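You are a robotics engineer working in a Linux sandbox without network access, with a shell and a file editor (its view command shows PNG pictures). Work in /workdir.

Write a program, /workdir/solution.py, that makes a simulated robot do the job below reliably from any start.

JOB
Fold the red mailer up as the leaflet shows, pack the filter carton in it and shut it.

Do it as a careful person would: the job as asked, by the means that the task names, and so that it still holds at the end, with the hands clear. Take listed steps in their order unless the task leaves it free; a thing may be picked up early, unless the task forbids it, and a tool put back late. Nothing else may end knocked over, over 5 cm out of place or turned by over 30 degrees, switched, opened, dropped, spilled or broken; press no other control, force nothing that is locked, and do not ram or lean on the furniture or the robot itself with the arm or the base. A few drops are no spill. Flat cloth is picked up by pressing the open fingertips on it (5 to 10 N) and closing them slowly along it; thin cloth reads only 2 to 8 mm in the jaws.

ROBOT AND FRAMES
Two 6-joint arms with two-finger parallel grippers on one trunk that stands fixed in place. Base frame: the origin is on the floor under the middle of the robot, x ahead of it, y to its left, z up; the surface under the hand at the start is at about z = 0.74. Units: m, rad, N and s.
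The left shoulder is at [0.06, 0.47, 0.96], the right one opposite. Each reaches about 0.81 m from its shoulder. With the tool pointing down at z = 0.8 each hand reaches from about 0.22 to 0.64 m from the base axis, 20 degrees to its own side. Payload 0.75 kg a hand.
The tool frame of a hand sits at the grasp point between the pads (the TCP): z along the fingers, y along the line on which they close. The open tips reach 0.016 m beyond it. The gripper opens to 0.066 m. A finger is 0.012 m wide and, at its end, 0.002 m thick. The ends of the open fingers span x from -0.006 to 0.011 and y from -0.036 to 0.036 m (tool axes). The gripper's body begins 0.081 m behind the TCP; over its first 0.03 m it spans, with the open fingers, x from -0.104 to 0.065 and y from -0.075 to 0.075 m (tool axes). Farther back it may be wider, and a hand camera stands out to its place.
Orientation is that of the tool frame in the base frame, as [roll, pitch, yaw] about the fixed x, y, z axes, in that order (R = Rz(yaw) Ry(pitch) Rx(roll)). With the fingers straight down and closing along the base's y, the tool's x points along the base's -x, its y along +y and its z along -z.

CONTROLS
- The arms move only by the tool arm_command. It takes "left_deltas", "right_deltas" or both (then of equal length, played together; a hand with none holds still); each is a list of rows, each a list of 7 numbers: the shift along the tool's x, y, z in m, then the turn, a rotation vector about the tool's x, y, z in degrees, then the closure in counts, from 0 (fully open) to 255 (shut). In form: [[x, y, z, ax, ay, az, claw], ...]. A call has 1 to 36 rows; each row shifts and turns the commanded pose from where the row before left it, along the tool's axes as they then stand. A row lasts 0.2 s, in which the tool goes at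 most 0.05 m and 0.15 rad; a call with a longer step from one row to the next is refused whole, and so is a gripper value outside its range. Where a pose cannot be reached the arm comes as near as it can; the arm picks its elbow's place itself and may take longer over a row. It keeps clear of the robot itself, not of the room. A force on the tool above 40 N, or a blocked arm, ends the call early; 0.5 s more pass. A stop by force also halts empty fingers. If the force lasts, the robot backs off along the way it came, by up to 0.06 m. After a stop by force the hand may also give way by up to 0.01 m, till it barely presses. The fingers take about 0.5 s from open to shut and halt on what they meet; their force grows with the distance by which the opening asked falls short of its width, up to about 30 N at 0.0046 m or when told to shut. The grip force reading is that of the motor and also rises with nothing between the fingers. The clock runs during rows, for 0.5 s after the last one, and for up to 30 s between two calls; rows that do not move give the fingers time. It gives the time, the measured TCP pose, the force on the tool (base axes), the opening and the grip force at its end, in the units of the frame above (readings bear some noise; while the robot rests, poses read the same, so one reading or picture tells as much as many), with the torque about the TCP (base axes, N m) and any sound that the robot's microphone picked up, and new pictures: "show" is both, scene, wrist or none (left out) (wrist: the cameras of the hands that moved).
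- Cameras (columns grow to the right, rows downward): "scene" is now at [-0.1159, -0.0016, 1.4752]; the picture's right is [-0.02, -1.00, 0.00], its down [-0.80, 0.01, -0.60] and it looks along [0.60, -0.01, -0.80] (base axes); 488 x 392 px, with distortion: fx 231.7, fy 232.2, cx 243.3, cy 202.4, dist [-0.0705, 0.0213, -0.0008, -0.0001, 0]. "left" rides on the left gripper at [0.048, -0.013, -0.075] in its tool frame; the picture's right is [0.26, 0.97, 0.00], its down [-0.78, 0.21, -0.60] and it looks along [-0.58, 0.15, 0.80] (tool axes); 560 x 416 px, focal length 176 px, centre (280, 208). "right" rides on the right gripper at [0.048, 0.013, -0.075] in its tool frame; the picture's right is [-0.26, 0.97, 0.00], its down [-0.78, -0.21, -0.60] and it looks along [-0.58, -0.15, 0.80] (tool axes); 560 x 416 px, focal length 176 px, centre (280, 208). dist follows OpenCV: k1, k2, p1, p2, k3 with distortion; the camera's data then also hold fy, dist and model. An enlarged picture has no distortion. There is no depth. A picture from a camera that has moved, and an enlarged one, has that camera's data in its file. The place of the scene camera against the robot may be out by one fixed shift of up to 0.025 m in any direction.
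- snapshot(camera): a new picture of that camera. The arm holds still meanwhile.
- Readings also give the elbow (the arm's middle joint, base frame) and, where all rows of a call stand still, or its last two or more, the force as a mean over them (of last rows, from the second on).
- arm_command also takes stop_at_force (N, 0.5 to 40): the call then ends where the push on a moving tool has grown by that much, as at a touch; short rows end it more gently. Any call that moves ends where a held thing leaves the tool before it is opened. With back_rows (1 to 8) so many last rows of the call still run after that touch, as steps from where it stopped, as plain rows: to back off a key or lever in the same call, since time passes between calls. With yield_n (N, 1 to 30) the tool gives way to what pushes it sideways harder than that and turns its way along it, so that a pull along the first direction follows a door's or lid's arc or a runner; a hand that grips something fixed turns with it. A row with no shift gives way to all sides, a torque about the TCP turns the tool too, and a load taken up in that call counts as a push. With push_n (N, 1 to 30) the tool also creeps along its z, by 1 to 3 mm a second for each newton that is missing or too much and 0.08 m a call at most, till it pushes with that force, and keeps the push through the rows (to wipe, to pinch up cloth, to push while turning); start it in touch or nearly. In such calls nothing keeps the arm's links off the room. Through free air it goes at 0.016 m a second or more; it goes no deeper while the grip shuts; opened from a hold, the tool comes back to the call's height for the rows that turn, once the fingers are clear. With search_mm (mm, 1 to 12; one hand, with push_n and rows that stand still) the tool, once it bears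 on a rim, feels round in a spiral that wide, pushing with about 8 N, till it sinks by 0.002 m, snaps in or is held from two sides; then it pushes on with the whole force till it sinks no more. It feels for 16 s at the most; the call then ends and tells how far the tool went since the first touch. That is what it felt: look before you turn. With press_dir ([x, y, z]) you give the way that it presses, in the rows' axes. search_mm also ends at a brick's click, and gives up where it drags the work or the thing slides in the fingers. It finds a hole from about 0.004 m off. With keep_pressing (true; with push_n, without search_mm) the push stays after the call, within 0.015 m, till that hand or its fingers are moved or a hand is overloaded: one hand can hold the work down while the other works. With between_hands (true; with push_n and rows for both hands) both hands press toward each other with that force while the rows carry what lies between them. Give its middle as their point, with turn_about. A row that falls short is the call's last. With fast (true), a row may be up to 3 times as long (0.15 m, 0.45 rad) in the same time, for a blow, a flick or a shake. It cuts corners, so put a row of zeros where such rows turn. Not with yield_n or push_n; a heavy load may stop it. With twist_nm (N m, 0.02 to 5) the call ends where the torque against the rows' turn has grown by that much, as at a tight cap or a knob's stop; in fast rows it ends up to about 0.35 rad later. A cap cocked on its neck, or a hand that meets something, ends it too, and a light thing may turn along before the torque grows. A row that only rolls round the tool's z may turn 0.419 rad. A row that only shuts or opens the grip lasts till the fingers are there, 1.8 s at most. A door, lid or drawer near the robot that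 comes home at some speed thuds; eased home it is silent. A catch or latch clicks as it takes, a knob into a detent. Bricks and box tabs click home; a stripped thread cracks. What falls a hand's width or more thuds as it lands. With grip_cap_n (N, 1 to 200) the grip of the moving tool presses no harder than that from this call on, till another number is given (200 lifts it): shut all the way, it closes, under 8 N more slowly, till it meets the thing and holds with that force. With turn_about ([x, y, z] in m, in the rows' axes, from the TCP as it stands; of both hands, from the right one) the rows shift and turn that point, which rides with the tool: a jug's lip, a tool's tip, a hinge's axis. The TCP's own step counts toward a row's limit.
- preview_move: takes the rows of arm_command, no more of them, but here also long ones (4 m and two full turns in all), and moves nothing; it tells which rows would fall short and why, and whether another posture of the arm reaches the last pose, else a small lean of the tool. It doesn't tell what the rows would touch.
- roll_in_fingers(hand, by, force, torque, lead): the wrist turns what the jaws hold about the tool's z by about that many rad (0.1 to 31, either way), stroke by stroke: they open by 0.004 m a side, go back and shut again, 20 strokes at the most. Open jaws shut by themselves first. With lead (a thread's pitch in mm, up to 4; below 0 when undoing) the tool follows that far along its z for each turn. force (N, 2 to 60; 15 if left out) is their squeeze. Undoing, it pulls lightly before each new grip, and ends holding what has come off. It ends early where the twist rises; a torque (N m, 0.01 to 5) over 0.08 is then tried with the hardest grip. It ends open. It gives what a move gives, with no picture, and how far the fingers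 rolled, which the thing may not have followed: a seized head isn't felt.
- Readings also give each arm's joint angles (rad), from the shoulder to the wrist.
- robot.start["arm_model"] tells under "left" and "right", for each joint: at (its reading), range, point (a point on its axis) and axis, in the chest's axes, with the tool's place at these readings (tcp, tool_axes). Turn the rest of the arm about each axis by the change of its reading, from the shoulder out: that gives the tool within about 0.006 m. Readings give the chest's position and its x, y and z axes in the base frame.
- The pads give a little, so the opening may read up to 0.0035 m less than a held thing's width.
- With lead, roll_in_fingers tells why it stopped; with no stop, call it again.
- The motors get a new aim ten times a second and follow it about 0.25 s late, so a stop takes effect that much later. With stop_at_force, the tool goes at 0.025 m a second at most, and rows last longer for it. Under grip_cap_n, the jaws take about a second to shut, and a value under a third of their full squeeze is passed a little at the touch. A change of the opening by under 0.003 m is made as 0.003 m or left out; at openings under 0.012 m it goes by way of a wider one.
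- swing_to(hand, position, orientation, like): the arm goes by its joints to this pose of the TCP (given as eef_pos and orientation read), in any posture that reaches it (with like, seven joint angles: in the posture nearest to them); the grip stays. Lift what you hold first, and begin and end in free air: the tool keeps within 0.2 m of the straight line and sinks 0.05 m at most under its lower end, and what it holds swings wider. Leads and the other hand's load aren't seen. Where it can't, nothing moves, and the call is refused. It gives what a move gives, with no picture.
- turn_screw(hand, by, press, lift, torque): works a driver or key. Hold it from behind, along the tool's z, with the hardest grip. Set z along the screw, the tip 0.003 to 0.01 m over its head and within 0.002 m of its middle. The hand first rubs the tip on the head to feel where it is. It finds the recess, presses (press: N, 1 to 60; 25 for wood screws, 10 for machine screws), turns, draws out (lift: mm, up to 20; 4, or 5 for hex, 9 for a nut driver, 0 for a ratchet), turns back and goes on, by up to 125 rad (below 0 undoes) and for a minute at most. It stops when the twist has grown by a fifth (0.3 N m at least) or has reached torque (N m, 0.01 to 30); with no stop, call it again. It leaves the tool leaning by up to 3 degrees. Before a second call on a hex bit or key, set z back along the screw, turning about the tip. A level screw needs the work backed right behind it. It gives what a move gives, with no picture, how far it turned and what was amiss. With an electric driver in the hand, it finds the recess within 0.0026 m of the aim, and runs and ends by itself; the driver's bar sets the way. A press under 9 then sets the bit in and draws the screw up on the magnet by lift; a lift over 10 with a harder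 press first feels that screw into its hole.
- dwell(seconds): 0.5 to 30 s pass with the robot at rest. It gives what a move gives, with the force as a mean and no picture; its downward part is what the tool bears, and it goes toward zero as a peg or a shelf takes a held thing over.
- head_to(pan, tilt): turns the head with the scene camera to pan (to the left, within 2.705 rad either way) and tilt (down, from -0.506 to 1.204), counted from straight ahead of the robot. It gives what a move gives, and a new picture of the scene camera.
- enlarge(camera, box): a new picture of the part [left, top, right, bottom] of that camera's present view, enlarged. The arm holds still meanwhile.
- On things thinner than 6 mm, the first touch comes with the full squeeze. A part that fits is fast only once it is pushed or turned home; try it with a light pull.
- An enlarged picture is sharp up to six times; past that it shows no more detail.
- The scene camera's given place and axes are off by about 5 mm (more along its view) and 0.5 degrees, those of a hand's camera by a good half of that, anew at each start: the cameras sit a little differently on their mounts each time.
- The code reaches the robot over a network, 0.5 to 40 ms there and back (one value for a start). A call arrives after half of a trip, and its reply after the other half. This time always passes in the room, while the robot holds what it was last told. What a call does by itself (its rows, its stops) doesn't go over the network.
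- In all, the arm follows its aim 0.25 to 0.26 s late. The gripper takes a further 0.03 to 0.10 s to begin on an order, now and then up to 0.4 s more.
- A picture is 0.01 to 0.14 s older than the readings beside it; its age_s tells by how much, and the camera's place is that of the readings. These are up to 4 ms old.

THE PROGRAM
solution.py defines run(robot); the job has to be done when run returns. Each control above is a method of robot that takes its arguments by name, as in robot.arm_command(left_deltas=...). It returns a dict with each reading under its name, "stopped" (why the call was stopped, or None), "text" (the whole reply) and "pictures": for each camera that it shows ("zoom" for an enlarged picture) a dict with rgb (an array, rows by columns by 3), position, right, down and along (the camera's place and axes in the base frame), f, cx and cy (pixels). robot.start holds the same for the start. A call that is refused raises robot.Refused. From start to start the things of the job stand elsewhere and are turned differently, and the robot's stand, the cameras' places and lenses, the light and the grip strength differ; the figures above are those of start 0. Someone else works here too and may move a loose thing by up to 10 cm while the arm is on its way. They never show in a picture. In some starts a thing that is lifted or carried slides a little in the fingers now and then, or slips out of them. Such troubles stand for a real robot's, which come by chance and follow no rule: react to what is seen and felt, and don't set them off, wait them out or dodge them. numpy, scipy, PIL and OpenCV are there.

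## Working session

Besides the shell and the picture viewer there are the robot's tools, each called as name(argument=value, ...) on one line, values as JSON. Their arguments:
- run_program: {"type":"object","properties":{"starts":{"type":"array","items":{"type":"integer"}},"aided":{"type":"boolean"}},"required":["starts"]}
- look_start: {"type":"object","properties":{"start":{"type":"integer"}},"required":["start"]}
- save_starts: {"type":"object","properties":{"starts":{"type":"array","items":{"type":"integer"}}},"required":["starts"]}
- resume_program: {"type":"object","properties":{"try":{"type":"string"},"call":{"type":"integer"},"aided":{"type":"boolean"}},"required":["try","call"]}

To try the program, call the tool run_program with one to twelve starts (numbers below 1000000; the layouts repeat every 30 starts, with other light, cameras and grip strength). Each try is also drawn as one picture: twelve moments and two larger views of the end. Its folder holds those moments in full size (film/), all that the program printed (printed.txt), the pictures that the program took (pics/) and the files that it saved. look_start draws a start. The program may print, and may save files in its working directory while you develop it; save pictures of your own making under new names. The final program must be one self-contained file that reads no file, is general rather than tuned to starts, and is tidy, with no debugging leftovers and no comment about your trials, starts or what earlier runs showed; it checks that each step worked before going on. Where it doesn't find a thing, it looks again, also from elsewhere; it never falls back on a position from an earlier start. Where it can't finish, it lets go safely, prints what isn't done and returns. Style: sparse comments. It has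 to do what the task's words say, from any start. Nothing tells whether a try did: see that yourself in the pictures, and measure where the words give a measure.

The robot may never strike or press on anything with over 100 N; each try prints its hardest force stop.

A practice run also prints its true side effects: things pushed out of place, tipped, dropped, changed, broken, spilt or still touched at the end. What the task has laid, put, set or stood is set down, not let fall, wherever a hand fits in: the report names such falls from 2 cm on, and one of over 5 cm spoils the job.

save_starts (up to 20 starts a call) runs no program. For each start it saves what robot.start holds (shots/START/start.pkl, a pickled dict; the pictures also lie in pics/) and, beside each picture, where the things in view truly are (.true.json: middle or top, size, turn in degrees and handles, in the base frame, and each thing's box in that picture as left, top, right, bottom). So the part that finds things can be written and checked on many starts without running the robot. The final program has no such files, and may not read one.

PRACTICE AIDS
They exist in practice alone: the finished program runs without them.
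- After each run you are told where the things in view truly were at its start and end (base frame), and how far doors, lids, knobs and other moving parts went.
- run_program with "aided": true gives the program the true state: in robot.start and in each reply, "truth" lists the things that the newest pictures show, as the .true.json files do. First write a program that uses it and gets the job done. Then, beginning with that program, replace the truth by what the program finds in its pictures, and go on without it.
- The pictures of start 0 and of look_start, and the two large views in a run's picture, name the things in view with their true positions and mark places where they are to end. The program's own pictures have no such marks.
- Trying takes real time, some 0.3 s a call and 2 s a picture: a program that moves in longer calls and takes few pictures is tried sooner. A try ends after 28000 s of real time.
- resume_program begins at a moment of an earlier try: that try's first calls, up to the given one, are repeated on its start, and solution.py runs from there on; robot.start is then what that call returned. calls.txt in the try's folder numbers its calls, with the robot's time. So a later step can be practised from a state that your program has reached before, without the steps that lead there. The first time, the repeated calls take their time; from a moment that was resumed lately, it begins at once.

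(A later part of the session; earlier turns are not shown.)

```bash
cd /workdir && cat src/a_base.py src/b_arm.py; cat dev/inj.sh
```

```text
"""Folds the red mailer, packs the filter carton in it and shuts it.

Lengths are in mm. Joint angles are in rad, all other angles in degrees.
The mailer's frame has its origin under the middle of the floor, x along the
long side and y toward the lid.
"""
import re
from collections import namedtuple
from functools import cached_property

import cv2
import numpy as np
from scipy import ndimage
from scipy.optimize import least_squares
from scipy.spatial import cKDTree
from scipy.spatial.transform import Rotation

TABLE = 740.0
EX, EY, EZ = np.eye(3)


class Failure(Exception):
    """A step could not be done."""


class Stopped(Failure):
    """A move ended early, so that the step has to be tried again."""


def vec(*values):
    return np.array(values, float)


def unit(v):
    return np.asarray(v, float) / np.linalg.norm(v)


def sin(deg):
    return np.sin(np.radians(deg))


def cos(deg):
    return np.cos(np.radians(deg))


def wrap(deg):
    return (deg + 180.0) % 360.0 - 180.0


def turn(rotvec):
    return cv2.Rodrigues(np.array(rotvec, float))[0]


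def about(axis, deg):
    return turn(unit(axis) * np.radians(deg))


def rotvec_of(R):
    return Rotation.from_matrix(R).as_rotvec()


class Pose:
    """A rigid transform."""

    def __init__(self, p=(0, 0, 0), R=np.eye(3)):
        self.p, self.R = np.array(p, float), np.array(R, float)

    def __matmul__(self, other):
        return Pose(self.p + self.R @ other.p, self.R @ other.R)

    def __call__(self, points):
        return np.asarray(points, float) @ self.R.T + self.p

    def inv(self):
        return Pose(-self.R.T @ self.p, self.R.T)

    def moved(self, shift):
        return Pose(self.p + shift, self.R)

    def toward(self, other, part):
        step = turn(part * rotvec_of(self.R.T @ other.R))
        return Pose(self.p + part * (other.p - self.p), self.R @ step)

    def twist(self):
        return np.r_[self.p, rotvec_of(self.R)]

    @property
    def yaw(self):
        return np.degrees(np.arctan2(self.R[1, 0], self.R[0, 0]))


def small_pose(twist):
    return Pose(twist[:3], turn(twist[3:]))


def on_table(x, y, yaw):
    return Pose((x, y, TABLE), about(EZ, yaw))


def axes(along, closing):
    """The hand's axes for fingers that point along one direction and close along another."""
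    z = unit(along)
    y = unit(closing - z * np.dot(closing, z))
    return np.column_stack([np.cross(y, z), y, z])


DOWN = axes(-EZ, EY)


# ---------------------------------------------------------------- the arms

UPPER_ARM = vec(59.5, 0, 300)
FOREARM, WRIST_TO_TCP = 300.0, 199.7
TIP = Pose((3.5, 0, 16))  # midway between the ends of the fingers
OPEN = 66.0
STIFFNESS = vec(150, 330, 280, 30, 90, 15)  # N m / rad
DROOP = np.radians([0, 0.2, 0.12, 0.6, 0.2, 1.4])  # per N m of gravity
PLAY = np.radians([0.19, 0.47, 0.43, 0.16, 0.24, 0.18])  # half the band in which friction holds a joint
PLAY_PER_LOAD = np.radians([0, 0.087, 0, 0, 0, 0])
ROW_TIME, MAX_ROWS = 0.2, 36
READY = vec(0, 0, 1.5, 0, 1.5, 0)


def block(*spans, step=12.0):
    """Points on the faces of a box."""
    ticks = [np.linspace(a, b, max(2, int((b - a) / step) + 2)) for a, b in spans]
    grid = np.stack(np.meshgrid(*ticks), -1).reshape(-1, 3)
    return grid[np.any((grid == grid.min(0)) | (grid == grid.max(0)), axis=1)]


# The hand's shape, counted from the fingertips.
PALM = np.concatenate([block((-29, 22), (-75, 75), (-127, -97)), block((-108, -29), (-21, 21), (-156, -97)),
                       block((27, 62), (-25, 25), (-116, -81)), block((-29, 22), (-30, 30), (-230, -127), step=20)])
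FINGER = np.array([(x, y, -back) for back, e in ((b, min(b, 70)) for b in range(0, 98, 6))
                   for x in np.linspace(-4.8 - 0.31 * e, 4.9 + 0.2 * e, 3) for y in (0, 2 + 0.4 * e)])

# A point of a path: the pose of the fingertips, their opening and the force they exert.
Way = namedtuple("Way", "pose gap push", defaults=(None, (0, 0, 0)))


class Arm:
    """One arm: its kinematics, its calibration and what its motors were last told."""

    def __init__(self, name, start):
        self.name = name
        self.sign = 1 if name == "right" else -1
        model = start["arm_model"][name]
        self.shoulder = 1000 * (vec(*model["point"][1]) + start["chest position"])
        self.limits = np.delete(model["range"], 2, axis=0)
        self.stand, self.offsets, self.hand, self.lens = Pose(), np.zeros(6), TIP, None
        self.gap, self.push = OPEN, np.zeros(3)
        self.read(start)
        self.lose_aim()

    def chain(self, q):
        """The joints' axes, a point on each, and the TCP, as the motors count them."""
        spin = EZ * self.sign
        R, joint_axes, frames = np.eye(3), [], []
        for axis, angle in zip((spin, EY, EY, spin, EY, spin), q):
            joint_axes.append(R @ axis)
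            R = R @ turn(axis * angle)
            frames.append(R)
        elbow = self.shoulder + frames[1] @ UPPER_ARM
        wrist = elbow + frames[2][:, 2] * FOREARM
        points = [self.shoulder, self.shoulder, elbow, wrist, wrist, wrist]
        return np.array(joint_axes), np.array(points), Pose(wrist + R[:, 2] * WRIST_TO_TCP, R)

    def forward(self, q):
        return self.chain(q)[2]

    def inverse(self, tcp, near, flips=(1, -1)):
        w = tcp.p - tcp.R[:, 2] * WRIST_TO_TCP - self.shoulder
        upper, bend = np.linalg.norm(UPPER_ARM), np.arctan2(UPPER_ARM[0], UPPER_ARM[2])
        elbow = np.arccos(np.clip((w @ w - upper**2 - FOREARM**2) / (2 * upper * FOREARM), -1, 1))
        heading = np.arctan2(w[1], w[0])
        lean = np.arctan2(np.hypot(w[0], w[1]), w[2])
        lean -= np.arctan2(FOREARM * np.sin(elbow), upper + FOREARM * np.cos(elbow))
        M = (turn(EZ * heading) @ turn(EY * (lean + elbow))).T @ tcp.R
        options = []
        for flip in flips:
            q = vec(self.sign * heading, lean - bend, elbow + bend,
                    self.sign * np.arctan2(flip * M[1, 2], flip * M[0, 2]),
                    flip * np.arccos(np.clip(M[2, 2], -1, 1)),
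                    self.sign * np.arctan2(flip * M[2, 1], -flip * M[2, 0]))
            options.append(near + (q - near + np.pi) % (2 * np.pi) - np.pi)
        return min(options, key=lambda q: np.abs(q - near).sum())

    def flange(self, q):
        return self.stand @ self.forward(q + self.offsets)

    def joints_for(self, pose, near=READY):
        tcp = self.stand.inv() @ pose @ self.hand.inv()
        return self.inverse(tcp, near + self.offsets, (1,)) - self.offsets

    def hull(self, q, gap):
        """Points on the fingers, and points on the rest of the hand and on the forearm."""
        _, points, tcp = self.chain(q + self.offsets)
        hand = self.stand @ tcp @ self.hand
        forearm = np.linspace(points[3], points[2], 12)[:, None] + 25 * np.r_[np.eye(3), -np.eye(3)]
        fingers = np.concatenate([(FINGER + EY * gap / 2) * (1, s, 1) for s in (-1, 1)])
        return hand(fingers), np.concatenate([hand(PALM), self.stand(forearm.reshape(-1, 3))])

    def margin(self, q):
        """How far the joints are from their ends and from a straight elbow."""
        return min((q - self.limits[:, 0]).min(), (self.limits[:, 1] - q).min(), q[2] - 0.22)

    @property
    def pose(self):
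        return self.flange(self.q) @ self.hand

    def sag(self, q):
        """How far gravity draws each joint from its aim, and the joint's play."""
        joint_axes, points, tcp = self.chain(q)
        shoulder, elbow, wrist = points[1:4]
        masses = ((1, 0.80, shoulder + 0.68 * (elbow - shoulder)),
                  (2, 0.73, elbow + 0.62 * (wrist - elbow)),
                  (5, 0.76, tcp((-12, 0, -110))))
        torque = np.zeros(6)
        for last, mass, centre in masses:
            lever = np.cross(joint_axes, centre - points)[:last + 1, 2]
            torque[:last + 1] -= 9.8e-3 * mass * lever
        return DROOP * torque, PLAY + PLAY_PER_LOAD * np.abs(torque)

    def aim_for(self, q, direction, push):
        """The aim that takes the joints to q, moving in the given directions and exerting a force."""
        droop, play = self.sag(q)
        joint_axes, points, tcp = self.chain(q)
        torque = 1e-3 * np.cross(joint_axes, tcp(TIP.p) - points) @ push
        return q - droop + direction * play + torque / STIFFNESS

    def read(self, reply):
        rough = np.delete(reply[self.name + "_joint angles"], 2)
        R = Rotation.from_euler("xyz", reply[self.name + "_orientation"]).as_matrix()
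        self.tcp = Pose(1000 * vec(*reply[self.name + "_eef_pos"]), R)
        self.q = self.inverse(self.tcp, rough)
        self.width = 1000 * reply[self.name + "_width"]

    def lose_aim(self):
        """Start afresh from the measured pose where the commanded one isn't known."""
        self.aim = self.q - self.sag(self.q)[0]
        self.direction, self.push, self.doubt = np.zeros(6), np.zeros(3), 1.0
        self.goal = self.q.copy()

    def expected(self, q, aims):
        """Where the joints come to rest in free air after these aims."""
        for aim in aims:
            droop, play = self.sag(q)
            q = np.clip(q, aim + droop - play, aim + droop + play)
        return q


def between(route, step):
    return [a + (b - a) * k / count for a, b in zip(route, route[1:])
            for count in [int(np.abs(b - a).max() / step) + 1] for k in range(1, count + 1)]


class Rig:
    """Moves the arms along paths, making up for their sag and friction."""

    def __init__(self, robot):
        self.robot = robot
        self.left, self.right = Arm("left", robot.start), Arm("right", robot.start)
        self.arms = (self.left, self.right)
        self.reply, self.sounds, self.carrying = robot.start, [], None

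    def other(self, arm):
        return self.left if arm is self.right else self.right

    def take(self, reply):
        self.reply = reply
        self.sounds = self.sounds + re.findall(r"\w+", str(reply.get("heard", "")))
        for arm in self.arms:
            arm.read(reply)
        return reply

    def move(self, paths, speed=120.0, free=False, **options):
        """Plays one path for each given arm, point by point in step with each other.

        With free, the hands touch nothing heavy, so the miss at the end tells about the aim.
        """
        steps = {arm: [] for arm in paths}
        last = {arm: Way(arm.flange(arm.goal) @ arm.hand, arm.gap, arm.push) for arm in paths}
        for k in range(max(map(len, paths.values()))):
            ways = {arm: path[min(k, len(path) - 1)] for arm, path in paths.items()}
            count = max(self.rows_between(last[arm].pose, ways[arm].pose, speed) for arm in paths)
            for arm, way in ways.items():
                way = Way(way.pose, last[arm].gap if way.gap is None else way.gap, vec(*way.push))
                for part in np.arange(1, count + 1) / count:
                    near = steps[arm][-1][0] if steps[arm] else arm.goal
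                    q = arm.joints_for(last[arm].pose.toward(way.pose, part), near)
                    steps[arm].append((q, way.gap, last[arm].push + part * (way.push - last[arm].push)))
                last[arm] = way
        return self.play(steps, free, lead=speed < 100, **options)

    def swing(self, arm, route, speed=0.7, **options):
        """Takes an arm through free air from one set of joints to the next."""
        joints = between([arm.goal, *route], speed * ROW_TIME) + route[-1:] * (3 if "show" in options else 0)
        return self.play({arm: [(q, arm.gap, np.zeros(3)) for q in joints]}, True, **options)

    @staticmethod
    def rows_between(a, b, speed):
        angle = np.linalg.norm(rotvec_of(a.R.T @ b.R))
        by_turn = angle / min(0.12, speed * ROW_TIME / 110)
        return int(max(np.linalg.norm(b.p - a.p) / (speed * ROW_TIME), by_turn) - 1e-6) + 1

    def play(self, steps, free, lead=False, **options):
        for arm, path in steps.items():
            if min(arm.margin(q) for q, _, _ in path) < 0.02:
                raise Stopped(f"the {arm.name} arm cannot reach where it has to go")
        rows = {arm: [] for arm in steps}
        now = {arm: (arm.goal, arm.direction, arm.gap, arm.push) for arm in steps}
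        for k in range(len(next(iter(steps.values())))):
            turned = {arm: np.where(np.abs(path[k][0] - now[arm][0]) > 4e-4,
                                    np.sign(path[k][0] - now[arm][0]), now[arm][1]) for arm, path in steps.items()}
            # Joints that reverse first take up their play, while the hand stands still.
            if lead and any(np.any((turned[a] != now[a][1])[1:3] & (np.abs(steps[a][k][0] - now[a][0])[1:3] > 3e-3))
                            for a in steps):
                for arm, (q, _, gap, push) in now.items():
                    rows[arm].append((arm.aim_for(q, turned[arm], push), gap))
            for arm, path in steps.items():
                q, gap, push = path[k]
                rows[arm].append((arm.aim_for(q, turned[arm], push), gap))
                now[arm] = (q, turned[arm], gap, push)
        expected = {arm: arm.expected(arm.q, [aim for aim, _ in rows[arm]]) for arm in steps}
        for arm, state in now.items():
            arm.goal, arm.direction, arm.gap, arm.push = state
        self.send(rows, options)
        for arm in steps:
            if free and not arm.push.any():
                miss = arm.q - expected[arm]
                arm.aim = arm.aim + arm.doubt * miss
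                arm.doubt = max(0.35, 0.7 * arm.doubt)
        return self.reply

    def send(self, rows, options):
        deltas, source = {arm: [] for arm in rows}, []
        for k in range(len(next(iter(rows.values())))):
            spans = {arm: (arm.forward(arm.aim), arm.forward(path[k][0])) for arm, path in rows.items()}
            twists = [(a.inv() @ b).twist() for a, b in spans.values()]
            parts = int(max(max(np.linalg.norm(t[:3]) / 48, np.linalg.norm(t[3:]) / 0.145) for t in twists)) + 1
            source += [k] * parts
            for arm, (a, b) in spans.items():
                arm.aim, gap = rows[arm][k]
                claw = float(np.clip(255 * (1 - gap / OPEN), 0, 255))
                for i in range(parts):
                    t = (a.toward(b, i / parts).inv() @ a.toward(b, (i + 1) / parts)).twist()
                    deltas[arm].append([*map(float, t[:3] / 1000), *map(float, np.degrees(t[3:])), claw])
        for first in range(0, len(source), MAX_ROWS):
            call = {arm.name + "_deltas": d[first:first + MAX_ROWS] for arm, d in deltas.items()}
            extra = {k: v for k, v in options.items() if k != "show" or first + MAX_ROWS >= len(source)}
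            reply = self.take(self.robot.arm_command(**call, **extra))
            short = [f"{key}: {reply[key]}" for key in reply if " hand " in key and "row" in str(reply[key])]
            # A flap that slides out between the fingers ends the call too, and that does no harm.
            slid = re.search(r"row (\d+).*left the tool", reply["stopped"] or "")
            if slid and not self.carrying:
                for arm in rows:
                    arm.aim, arm.doubt = arm.q - arm.sag(arm.q)[0], 1.0
                k = source[min(first + int(slid.group(1)), len(source)) - 1]
                return self.send({arm: path[k:] for arm, path in rows.items()}, options)
            if slid:
                self.carrying = None
            if reply["stopped"] or short:
                for arm in self.arms:
                    if reply["stopped"] or any(text.startswith(arm.name) for text in short):
                        arm.lose_aim()
                raise Stopped(reply["stopped"] or short[0])

#!/bin/bash
cd /workdir; (echo "CASE = ($1, $2)"; cat dev/x42.py) > /tmp/inj.py; ./x.sh /tmp/inj.py runs/067_start73/ck_c308.pkl
```

```bash
cd /workdir && cat src/c_model.py src/d_vision.py
```

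```text
# ---------------------------------------------------------------- the mailer

CARD = 2.7  # thickness
HALF_X, HALF_Y, WALL = 88.4, 51.5, 53.0
CARTON = vec(50, 100, 28)

# A panel as it lies in the flat blank: the point and the axis of its crease, and its corners.
# cuts lists the sides, by their first corner, that are the blank's outline, slits those cut within it.
Panel = namedtuple("Panel", "parent pivot axis corners cuts slits", defaults=((),))


def symmetric(half):
    return half + [(-x, y) for x, y in reversed(half)]


def blank():
    panels = {
        "floor": Panel(None, None, None, symmetric([(88.4, -51.5), (88.4, 51.5)]), ()),
        "front": Panel("floor", (0, -51.5), -EX, symmetric([(8, -96), (11, -104.5), (85.6, -104.5), (85.6, -51.5)]),
                       (1, 5), (0, 6, 7)),
        "back": Panel("floor", (0, 51.5), EX, symmetric([(85.6, 51.5), (85.6, 104.6)]), ()),
        "lid": Panel("back", (0, 104.6), EX, symmetric([(77.7, 104.6), (77.7, 204.3)]), ()),
        "tuck": Panel("lid", (0, 204.3), EX,
                      symmetric([(72.4, 204.3), (72.4, 227.3), (71, 236.3), (66.5, 244), (59, 249.4), (50, 250.8)]),
                      tuple(range(11))),
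    }
    ear = [(85, 54.7), (128.8, 54.8), (132.4, 58.4), (132.4, 86.7), (107.4, 101), (85, 102.3)]
    wing = [(77, 107.3), (88.2, 110.1), (99.7, 117.9), (110.8, 131.7), (120.9, 148.6), (120.9, 182), (77, 197.6)]
    for s in (-1, 1):
        sided = {
            "front ear": ("front", 85, [(x, -y) for x, y in ear], (1, 2, 3, 4), (0,)),
            "back ear": ("back", 85, ear, (1, 2, 3, 4), (0,)),
            "outer": ("floor", 88.4, [(88.4, -52.7), (141.4, -52.7), (141.4, 52.7), (88.4, 52.7)], (), (0, 2)),
            "top": (("outer", s), 141.4, [(141.4, -48.7), (148.2, -48.4), (148.2, 48.4), (141.4, 48.7)], (0, 2)),
            "inner": (("top", s), 148.2,
                      [(148.2, -48.4), (199.3, -45.7), (199.3, -12), (199.3, 12), (199.3, 45.7), (148.2, 48.4)],
                      (0, 1, 3, 4)),
            "wing": ("lid", 77, wing, tuple(range(6))),
        }
        for name, (parent, x, corners, *sides) in sided.items():
            panels[name, s] = Panel(parent, (s * x, 0), -s * EY, [(s * a, b) for a, b in corners], *sides)
    return panels


PANELS = blank()
CREASES = [name for name in PANELS if name != "floor"]


def placed(angles):
    """Where each panel's flat coordinates lie in the mailer's frame, z = 0 in the middle of the card."""
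    frames = {}
    for name, panel in PANELS.items():
        if panel.parent is None:
            frames[name] = Pose((0, 0, CARD / 2))
        else:
            R, pivot = turn(panel.axis * np.radians(angles.get(name, 0.0))), vec(*panel.pivot, 0)
            frames[name] = frames[panel.parent] @ Pose(pivot - R @ pivot, R)
    return frames


def rim(name, sides, spacing=3.0):
    """Points along sides of a panel, each with a point further along and one further out."""
    corners = np.c_[PANELS[name].corners, np.zeros(len(PANELS[name].corners))]
    out = []
    for i in sides:
        a, b = corners[i], corners[(i + 1) % len(corners)]
        along = unit(b - a)
        outward = np.cross(along, EZ)
        outward *= np.sign(outward @ ((a + b) / 2 - corners.mean(0)))
        count = max(1, int(np.linalg.norm(b - a) / spacing))
        for part in (np.arange(count) + 0.5) / count:
            p = a + part * (b - a)
            out.append([p, p + along, p + outward])
    return np.array(out).reshape(-1, 3, 3)


def face(name, spacing):
    """Points all over a panel."""
    corners = np.float32(PANELS[name].corners)
    grid = block(*zip(corners.min(0), corners.max(0)), (0, 0), step=spacing)
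    inside = [cv2.pointPolygonTest(corners, (x, y), True) > -0.1 for x, y, _ in grid]
    return np.concatenate([np.unique(grid[inside], axis=0), np.c_[corners, np.zeros(len(corners))]])


def facets(corners, thickness, cuts=()):
    """The faces of a slab, as corners and outward normal, and whether each is a cut edge."""
    flat, lift = np.c_[corners, np.zeros(len(corners))], EZ * thickness / 2
    out = [(flat + lift, EZ, False), (flat - lift, -EZ, False)]
    for i, (a, b) in enumerate(zip(flat, np.roll(flat, -1, 0))):
        normal = unit(np.cross(b - a, EZ))
        normal *= np.sign(normal @ (a - flat.mean(0)))
        out.append((np.array([a + lift, b + lift, b - lift, a - lift]), normal, i in cuts))
    return out


FACES = {name: face(name, 6.0) for name in PANELS}
FACETS = {name: facets(panel.corners, CARD, panel.cuts + panel.slits) for name, panel in PANELS.items()}
RIMS = {name: np.concatenate([rim(name, range(len(panel.corners))) + EZ * z for z in (-CARD / 2, CARD / 2)])
        for name, panel in PANELS.items()}
FLAT_RIM = np.concatenate([rim(name, panel.cuts) for name, panel in PANELS.items()]) + EZ * CARD


def surface(pose, angles):
    """Points all over the mailer."""
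    return np.concatenate([(pose @ frame)(FACES[name]) for name, frame in placed(angles).items()])


def finger_rim():
    """The outlines of the open fingers' ends as a hand's camera sees them, in the tool's frame."""
    out = []
    for s in (-1, 1):
        for a, b, outward in (((-1.3, 33, 16), (8.4, 33, 16), EZ), ((-1.3, 33, 16), (-8, 34.7, -4), -EX),
                              ((8.4, 35.3, 16), (12.6, 43.5, -4), EX + s * EY)):
            a, b = vec(*a) * (1, s, 1), vec(*b) * (1, s, 1)
            out += [[p, p + unit(b - a), p + outward] for p in np.linspace(a, b, 12)[2:-2]]
    return np.array(out)


# ---------------------------------------------------------------- pictures

class View:
    """A picture without distortion, and the camera that took it."""

    def __init__(self, picture, pose=None):
        self.rgb = cv2.GaussianBlur(picture["rgb"].astype(np.float32), (0, 0), 0.7)
        self.red = self.rgb[..., 0] - 1.25 * self.rgb[..., 1]
        self.f, self.centre = picture["f"], vec(picture["cx"], picture["cy"]) - 0.5
        R = Rotation.from_matrix(np.column_stack([picture[k] for k in ("right", "down", "along")])).as_matrix()
        self.told = Pose(1000 * vec(*picture["position"]), R)
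        self.pose = pose or self.told

    def pixels(self, local):
        return self.centre + self.f * local[..., :2] / np.maximum(local[..., 2:], 1.0)

    def project(self, points):
        return self.pixels(self.pose.inv()(points))

    def covers(self, points):
        uv = self.project(points)
        return np.all((uv > 0) & (uv < self.red.shape[::-1]))

    @staticmethod
    def sample(image, uv):
        return ndimage.map_coordinates(image, [uv[..., 1], uv[..., 0]], order=1, cval=np.nan)

    def colours(self, points):
        uv = self.project(points).astype(np.float32)
        return cv2.remap(self.rgb, uv[..., 0], uv[..., 1], cv2.INTER_LINEAR)

    def from_above(self, xs, ys, z):
        return self.colours(np.stack([*np.meshgrid(xs, ys), np.full((len(ys), len(xs)), z)], -1))

    def steps(self, image, uv, normals, reach):
        """How much an image falls at each half pixel along the normals, and how bright it is to either side."""
        line = uv[:, None] + np.arange(-reach - 3, reach + 3.1, 0.5)[:, None] * normals[:, None]
        values, light = self.sample(image, line), np.nan_to_num(self.sample(self.rgb[..., 0], line))
        return np.nan_to_num(values[:, 5:-7] - values[:, 7:-5]), light[:, :-12], light[:, 12:]

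    @cached_property
    def evidence(self):
        """From 1 for red card to -1 for anything else that is bright; 0 where the black robot is in the way."""
        r, g = self.rgb[..., 0], self.rgb[..., 1]
        red = (r > 1.75 * g) & (r > 20)
        if not red.any():
            return np.zeros(red.shape, np.float32)
        hue = g / np.maximum(r, 1)
        return np.clip((1.55 - hue / np.median(hue[red])) / 0.3, -1, 1) * (red | (r > 0.55 * np.median(r[red])))

    @cached_property
    def bench(self):
        """The colour of the wood."""
        wood = self.rgb[(self.rgb[..., 0] < 1.6 * self.rgb[..., 1]) & (self.rgb[..., 2] < 0.85 * self.rgb[..., 1])]
        return np.median(wood[wood[:, 0] > 0.6 * np.percentile(wood[:, 0], 90)], axis=0) if len(wood) else np.ones(3)

    def white(self, rgb):
        r, g, b = np.moveaxis(rgb / self.bench, -1, 0)
        return (b > 1.2 * r) & (g > 0.5)

    def carton_edges(self, uv, normals, reach):
        r, g, b = (self.rgb / self.bench).transpose(2, 0, 1)
        return self.steps(80 * np.maximum(b - r, 1.5 * (r - g)), uv, normals, reach)[0]

    def card_edges(self, uv, normals, reach):
        fall, inside, outside = self.steps(self.red, uv, normals, reach)
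        return fall * (outside > 0.7 * inside)  # a black finger in front of the card makes no edge

    def fold_edges(self, uv, normals, reach):
        return self.steps(self.red, uv, normals, reach)[0]

    def finger_edges(self, uv, normals, reach):
        return self.steps(-self.rgb[..., 0], uv, normals, reach)[0]


def outward_normals(uv):
    along = uv[:, 1] - uv[:, 0]
    normals = np.c_[along[:, 1], -along[:, 0]]
    normals /= np.maximum(np.linalg.norm(normals, axis=1, keepdims=True), 1e-9)
    return normals * np.where(((uv[:, 2] - uv[:, 0]) * normals).sum(1) < 0, -1, 1)[:, None]


def strongest(profiles, reach):
    """The offset in pixels and the height of each profile's peak."""
    i, k = np.arange(len(profiles)), np.clip(profiles.argmax(1), 1, profiles.shape[1] - 2)
    a, b, c = profiles[i, k - 1], profiles[i, k], profiles[i, k + 1]
    return 0.5 * (k + np.clip(0.5 * (a - c) / np.minimum(a - 2 * b + c, -1e-6), -1, 1)) - reach, b


Fit = namedtuple("Fit", "x hits information")


def fit_edges(view, edges, model, spread, reaches, start=None):
    """Finds the x for which model(x), rim points in the camera's frame, lies on the picture's edges."""
    spread = np.asarray(spread, float)
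    x = np.zeros(len(spread)) if start is None else np.array(start, float)
    for reach in reaches:
        local = model(x)
        uv = view.pixels(local)
        normals = outward_normals(uv)
        offset, height = strongest(edges(uv[:, 0], normals, reach), reach)
        seen = (height > max(4.0, 0.25 * np.percentile(height, 90))) & (local[:, 0, 2] > 20)
        J = np.stack([((view.pixels(model(x + d)[:, 0]) - uv[:, 0]) * normals).sum(1) / d.sum()
                      for d in np.diag(spread * 1e-3)], 1)
        step, scale = np.zeros(len(x)), max(reach / 6, 0.5)
        for _ in range(8):
            weight = seen / (1 + ((offset - J @ step) / scale) ** 2) / scale**2
            information = J.T @ (J * weight[:, None])
            step = np.linalg.solve(information + np.diag(spread**-2), J.T @ (weight * offset) - x / spread**2)
        x = x + step
    return Fit(x, seen & (np.abs(offset - J @ step) < 1.0), information)


def wood_or_red(rgb):
    """1 for red card, -1 for the bench and other bright things, 0 for what is dark or unseen."""
    r, g = rgb[..., 0], rgb[..., 1]
    red = (r > 1.75 * g) & (r > 30)
    bright = ~red & (r > 0.7 * np.median(r[red])) if red.any() else ~red
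    return red.astype(np.float32) - bright


def shadow(angles, pose, eye, origin, cell, size):
    """The mailer's outline as it is seen from the eye against the bench."""
    mask = np.zeros((size, size), np.uint8)
    for name, frame in placed(angles).items():
        corners = (pose @ frame)(np.c_[PANELS[name].corners, np.zeros(len(PANELS[name].corners))])
        flat = eye + (corners - eye) * ((TABLE - eye[2]) / (corners[:, 2:] - eye[2]))
        cv2.fillPoly(mask, [np.round(((flat[:, :2] - origin) / cell + size // 2) * 8).astype(np.int32)], 1, shift=3)
    return mask


def search_mailer(view, angles, around, yaws, reach):
    """The pose on the bench at which the mailer's outline covers the red best, and how well."""
    cell, size = 3.0, 201
    half = size // 2 + int(reach / cell)
    ticks = np.arange(-half, half + 1) * cell
    ground = wood_or_red(view.from_above(around[0] + ticks, around[1] + ticks, TABLE))
    best = (-np.inf, None)
    for yaw in yaws:
        mask = shadow(angles, on_table(*around[:2], yaw), view.pose.p, around[:2], cell, size)
        border = cv2.dilate(mask, np.ones((9, 9), np.uint8)) - mask
        scores = cv2.matchTemplate(ground, mask.astype(np.float32) - border, cv2.TM_CCORR)
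        _, score, _, at = cv2.minMaxLoc(scores)
        shift = (vec(*at) - int(reach / cell)) * cell
        best = max(best, (score / mask.sum(), on_table(*(around[:2] + shift), yaw)), key=lambda b: b[0])
    return best


def camera_from_blank(view, mailer, spread, reaches):
    """The camera's pose from the outline of the flat blank."""
    local = (view.pose.inv() @ mailer)(FLAT_RIM)
    fit = fit_edges(view, view.card_edges, lambda x: small_pose(x).inv()(local), spread, reaches)
    return view.pose @ small_pose(fit.x), fit


def blank_from_camera(view, mailer, reaches):
    def model(x):
        return (view.pose.inv() @ mailer @ Pose((x[0], x[1], 0), about(EZ, x[2])))(FLAT_RIM)

    fit = fit_edges(view, view.card_edges, model, (20, 20, 10), reaches)
    return mailer @ Pose((*fit.x[:2], 0), about(EZ, fit.x[2])), fit


def fit_arm(arm, shots, mailer, mount):
    """Fits the arm's stand, its joint offsets and its camera's mount to pictures of the flat blank."""
    spread = np.r_[[15] * 3, np.radians([0.7] * 3), np.radians([1, 1, 1, 3, 3, 3]), [5] * 3, np.radians([1] * 3)]
    floor = np.diag(np.r_[[0.3] * 3, np.radians([0.06] * 3)] ** 2)

    def adopt(x):
        arm.stand = Pose(mailer.p) @ small_pose(x[:6]) @ Pose(-mailer.p)
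        arm.offsets, arm.lens = x[6:12], mount @ small_pose(x[12:])

    def misses(x):
        adopt(x)
        return np.concatenate([w @ ((arm.flange(q) @ arm.lens).inv() @ seen).twist() for q, seen, w in found]
                              + [x / spread])

    x, found = np.zeros(18), []
    wide, narrow = (30, 30, 20, 20, 12, 8, 5, 3, 3), (12, 8, 5, 3, 3)
    for reaches in (wide, wide, narrow):
        adopt(x)
        found = []
        for q, view in shots:
            view.pose = arm.flange(q) @ arm.lens
            seen, fit = camera_from_blank(view, mailer, np.r_[[15] * 3, np.radians([5] * 3)], reaches)
            if fit.hits.sum() > 100:
                cover = 4 * np.linalg.inv(fit.information + 1e-6 * np.eye(6)) + floor
                found.append((q, seen, np.linalg.cholesky(np.linalg.inv(cover)).T))
        if len(found) < 3:
            return False
        x = least_squares(misses, x, x_scale=spread, loss="soft_l1", max_nfev=25).x
    left_over = np.linalg.norm(misses(x)[:-18].reshape(-1, 6), axis=1)
    arm.quality = np.round(left_over, 1)
    return np.sum(left_over < 7) >= 6


def fit_fingers(arm, views, mount):
    """Finds the fingertips against the hand's camera."""
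    view = views[0]
    view.rgb = np.median([v.rgb for v in views], axis=0)
    local, points = mount.inv(), finger_rim()
    fit = fit_edges(view, view.finger_edges, lambda x: local(points + x), [4] * 3, (12, 12, 8, 5, 3, 3))
    arm.hand = arm.lens @ local @ Pose(fit.x) @ TIP
    return fit.hits.mean() > 0.7


def render(view, pose, angles):
    """Where a camera would see the mailer's red faces, and the mailer's inverse depth, at twice the picture's size."""
    red, near = np.zeros((2, *(2 * n for n in view.red.shape)), np.float32)
    for name, frame in placed(angles).items():
        local = view.pose.inv() @ pose @ frame
        for corners, normal, cut in FACETS[name]:
            corners, normal = local(corners), local.R @ normal
            uv = 2 * view.pixels(corners) + 0.5
            low, high = (np.clip(e, 0, red.shape[::-1]).astype(int) for e in (uv.min(0), uv.max(0) + 2))
            if normal @ corners[0] > -1 or np.any(high <= low):
                continue
            mask = cv2.fillPoly(np.zeros((high - low)[::-1], np.uint8), [np.int32((uv - low) * 16)], 1, shift=4)
            x, y = ((np.arange(low[k], high[k]) / 2 - 0.25 - view.centre[k]) / view.f for k in (0, 1))
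            depth = (normal[0] * x + normal[1] * y[:, None] + normal[2]) / (normal @ corners[0])
            depth = np.minimum(depth, 1 / corners[:, 2].min())
            window = np.s_[low[1]:high[1], low[0]:high[0]]
            front = (mask > 0) & (depth > near[window])
            near[window][front], red[window][front] = depth[front], not cut
    return red, near


def visible_rims(view, pose, angles):
    """For each panel, the rim points at which the camera sees the red end, turned away from the red."""
    red, near = render(view, pose, angles)
    found = {}
    for name, frame in placed(angles).items():
        local, points = view.pose.inv() @ pose @ frame, RIMS[name].copy()
        across = np.cross(points[:, 1] - points[:, 0], points[:, 0] - local.inv().p)
        across /= np.linalg.norm(across, axis=1, keepdims=True)
        points[:, 2] = points[:, 0] + across
        seen = local(points)
        uv = view.pixels(seen)
        line = uv[:, None, 0] + vec(-2.5, -1.2, 0, 1.2, 2.5)[:, None] * outward_normals(uv)[:, None]
        colour = view.sample(red, 2 * line + 0.5)
        step = colour[:, 1] - colour[:, 3]
        points[step < 0, 2] -= 2 * across[step < 0]
        in_front = view.sample(near, 2 * line[:, 2] + 0.5) < 1 / (seen[:, 0, 2] - 4)
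        broad = np.where(step > 0, colour[:, 0], colour[:, 4]) > 0.8
        in_sight = np.abs(view.sample(view.evidence, line[:, ::4])).sum(1) > 0
        found[name] = points[in_front & broad & in_sight & (np.abs(step) > 0.8)]
    return found, red


def agreement(view, pose, angles):
    """How well the mailer's faces and edges explain the picture."""
    rims, red = visible_rims(view, pose, angles)
    uv = view.project(np.concatenate([(pose @ frame)(rims[name]) for name, frame in placed(angles).items()]))
    heights = view.fold_edges(uv[:, 0], outward_normals(uv), 1).max(1, initial=0)
    edges = np.minimum(8 * heights / max(view.red[::4, ::4].max(), 1), 1) - 0.5
    return edges.sum() + 0.15 * (cv2.resize(red, None, fx=0.5, fy=0.5) * view.evidence).sum()


Sight = namedtuple("Sight", "score pose angles hits")


def best_of(sights):
    return max(sights, key=lambda sight: sight.score)


def fit_mailer(view, pose, angles, loose, reaches):
    """Fits the mailer's pose to a picture, and by a few degrees its loose creases."""
    def state(x):
        bent = {name: angles[name] + by for name, by in zip(loose, x[3:])}
        return pose @ Pose((x[0], x[1], 0), about(EZ, x[2])), {**angles, **bent}

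    def model(x):
        there, bent = state(x)
        local = view.pose.inv() @ there
        return np.concatenate([(local @ frame)(rims[name]) for name, frame in placed(bent).items()])

    x = np.zeros(3 + len(loose))
    for reach in reaches:
        rims, _ = visible_rims(view, *state(x))
        if sum(map(len, rims.values())) < 30:
            return Sight(-np.inf, pose, angles, 0.0)
        x, hits, _ = fit_edges(view, view.fold_edges, model, [10, 10, 5] + [1.5] * len(loose), (reach,), x)
    return Sight(agreement(view, *state(x)), *state(x), hits.mean())


def scan_crease(view, sight, crease, loose):
    """Tries a crease at all of its angles."""
    options = [{**sight.angles, crease: angle} for angle in np.arange(-6, 125, 3.0)]
    scores = np.array([agreement(view, sight.pose, angles) for angles in options])
    peaks = [k for k in np.argsort(-scores) if scores[k] == scores[max(k - 2, 0):k + 3].max()]
    return best_of([sight] + [fit_mailer(view, sight.pose, options[k], loose, (4, 3, 2)) for k in peaks[:3]])


def search_carton(view, around, reach, bottom=TABLE):
    """The pose at which the white carton with its red band fits best, and how well."""
    cell, half = 2.5, 38
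    ticks = np.arange(-half - int(reach / cell), half + int(reach / cell) + 1) * cell
    rgb = view.from_above(around[0] + ticks, around[1] + ticks, bottom + CARTON[2])
    red = rgb[..., 0] > 1.6 * rgb[..., 1]
    lit = red | (rgb[..., 1] > 0.5 * view.bench[1])
    white, red = (np.float32(lit * (2.0 * it - 1)) for it in (view.white(rgb), red))
    cells = np.stack(np.meshgrid(*[np.arange(-half, half + 1) * cell] * 2), -1)
    foot = (view.pose.p - around)[:2] * CARTON[2] / (view.pose.p[2] - bottom)
    out_of_reach = around[0] + ticks[half:-half] > 625
    best = (-np.inf, None)
    for yaw in np.arange(0, 360, 6):
        layers = np.array([(cells - foot * part) @ about(EZ, yaw)[:2, :2] for part in np.linspace(0, 1, 6)])
        beyond = (np.abs(layers) - CARTON[:2] / 2).max(-1)
        band, outside = (beyond[0] < 0) & (layers[0, ..., 1] > CARTON[1] / 2 - 17), beyond.min(0)
        body, band, ring = (np.float32(m / m.sum()) for m in ((outside < 0) & ~band, band, (outside > 0) & (outside < 10)))
        scores = cv2.matchTemplate(white, body - ring, cv2.TM_CCORR) + cv2.matchTemplate(red, band / 3, cv2.TM_CCORR)
        _, score, _, at = cv2.minMaxLoc(scores - 2 * out_of_reach)
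        pose = Pose((*(around[:2] + ticks[half:][list(at)]), bottom), about(EZ, yaw))
        best = max(best, (score, pose), key=lambda found: found[0])
    return best


def fit_carton(view, pose):
    """Fits the carton's outline to a picture. Returns its pose and the share of the outline that was seen."""
    corners = block(*zip(CARTON * (-0.5, -0.5, 0), CARTON * (0.5, 0.5, 1)), step=200)
    ring = corners[cv2.convexHull(np.float32(view.project(pose(corners))), returnPoints=False)[:, 0]]
    points = np.array([[p, p + unit(b - a), 2 * p - corners.mean(0)] for a, b in zip(ring, np.roll(ring, 1, 0))
                       for p in np.linspace(a, b, int(np.linalg.norm(b - a) / 3))[1:-1]])

    def moved(x):
        return pose @ Pose((x[0], x[1], 0), about(EZ, x[2]))

    fits = [fit_edges(view, view.carton_edges, lambda x: (view.pose.inv() @ moved(x))(points), (4, 4, 4), (8, 5, 3, 3),
                      (0, 0, yaw)) for yaw in (0, -3, 3)]
    fit = max(fits, key=lambda fit: fit.hits.sum())
    return moved(fit.x), fit.hits.mean()
```

```bash
cd /workdir && cat dev/x42.py; cat x.sh; cat build.py; ls runs | tail -12; ls runs/07[1-5]*
```

```text
import os
def inject(b, nth, part):
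    spy = b.robot; real = spy.robot; count = [0]
    class Wrap:
        Refused = real.Refused
        def __getattr__(s, name):
            if name != 'arm_command': return getattr(real, name)
            def call(**kw):
                if b.carrying: count[0] += 1
                if not b.carrying or count[0] != nth: return real.arm_command(**kw)
                rows = kw['right_deltas']; k = max(1, round(len(rows) * part))
                real.arm_command(right_deltas=rows[:k] + [[0] * 6 + [0.0]] * 4); spy.n += 1
                r = dict(real.arm_command(right_deltas=[[0] * 6 + [0.0]] * 2)); count[0] += 1
                r['stopped'] = f'stopped in row {k} (right hand): the held thing left the tool; INJECTED'
                log('INJECT', k, len(rows), [(t['centre'], t['yaw'], t['tilt']) for t in r['truth'] if t['name'] == 'filter carton'])
                return r
            return call
    spy.robot = Wrap()
def experiment(b):
    inject(b, *CASE)
    stages(b, 7, 7)
    c = b.robot.truth['filter carton']; log('END', c['centre'], c['yaw'], c['tilt'])
#!/bin/bash
# x.sh dev/xN.py [ck]
cd /workdir; cat dev/xlib.py $1 > /tmp/x.py; python3 build.py /tmp/x.py $2
import sys,glob,base64,zlib,pickle,re
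src=''.join(open(f).read() for f in sorted(glob.glob('/workdir/src/*.py')))
if len(sys.argv)>1:
    src+=open('/workdir/dev/devlib.py').read()+open(sys.argv[1]).read()
    raw=open(sys.argv[2],'rb').read() if len(sys.argv)>2 else b''
    src+='\nSTATE=%r\n'%base64.b64encode(raw).decode()
    if raw: print('resume at call',pickle.loads(zlib.decompress(raw))[2])
else:
    src=''.join(l for l in src.splitlines(True) if not re.match(r'\s*(self\.note\w*\(|arm\.quality)',l))
    assert 'note' not in src
compile(src,'solution.py','exec'); open('/workdir/solution.py','w').write(src)
070_start112
070_start113
070_start114
070_start115
070_start116
070_start117
070_start118
071_start112
072_start73
073_start73
074_start73
075_start73
runs/071_start112:
calls.txt
film
film.png
pics
printed.txt
solution.py

runs/072_start73:
calls.txt
ck_7.pkl
ck_c309.pkl
ck_c324.pkl
film
film.png
log.txt
pics
printed.txt
solution.py

runs/073_start73:
calls.txt
ck_7.pkl
ck_c309.pkl
ck_c324.pkl
ck_c359.pkl
film
film.png
log.txt
pics
printed.txt
solution.py

runs/074_start73:
calls.txt
ck_c309.pkl
ck_c324.pkl
ck_c338.pkl
ck_c352.pkl
ck_c366.pkl
ck_c380.pkl
ck_fail.pkl
film
film.png
log.txt
pics
printed.txt
solution.py

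runs/075_start73:
calls.txt
ck_7.pkl
ck_c309.pkl
film
film.png
log.txt
pics
printed.txt
solution.py
```

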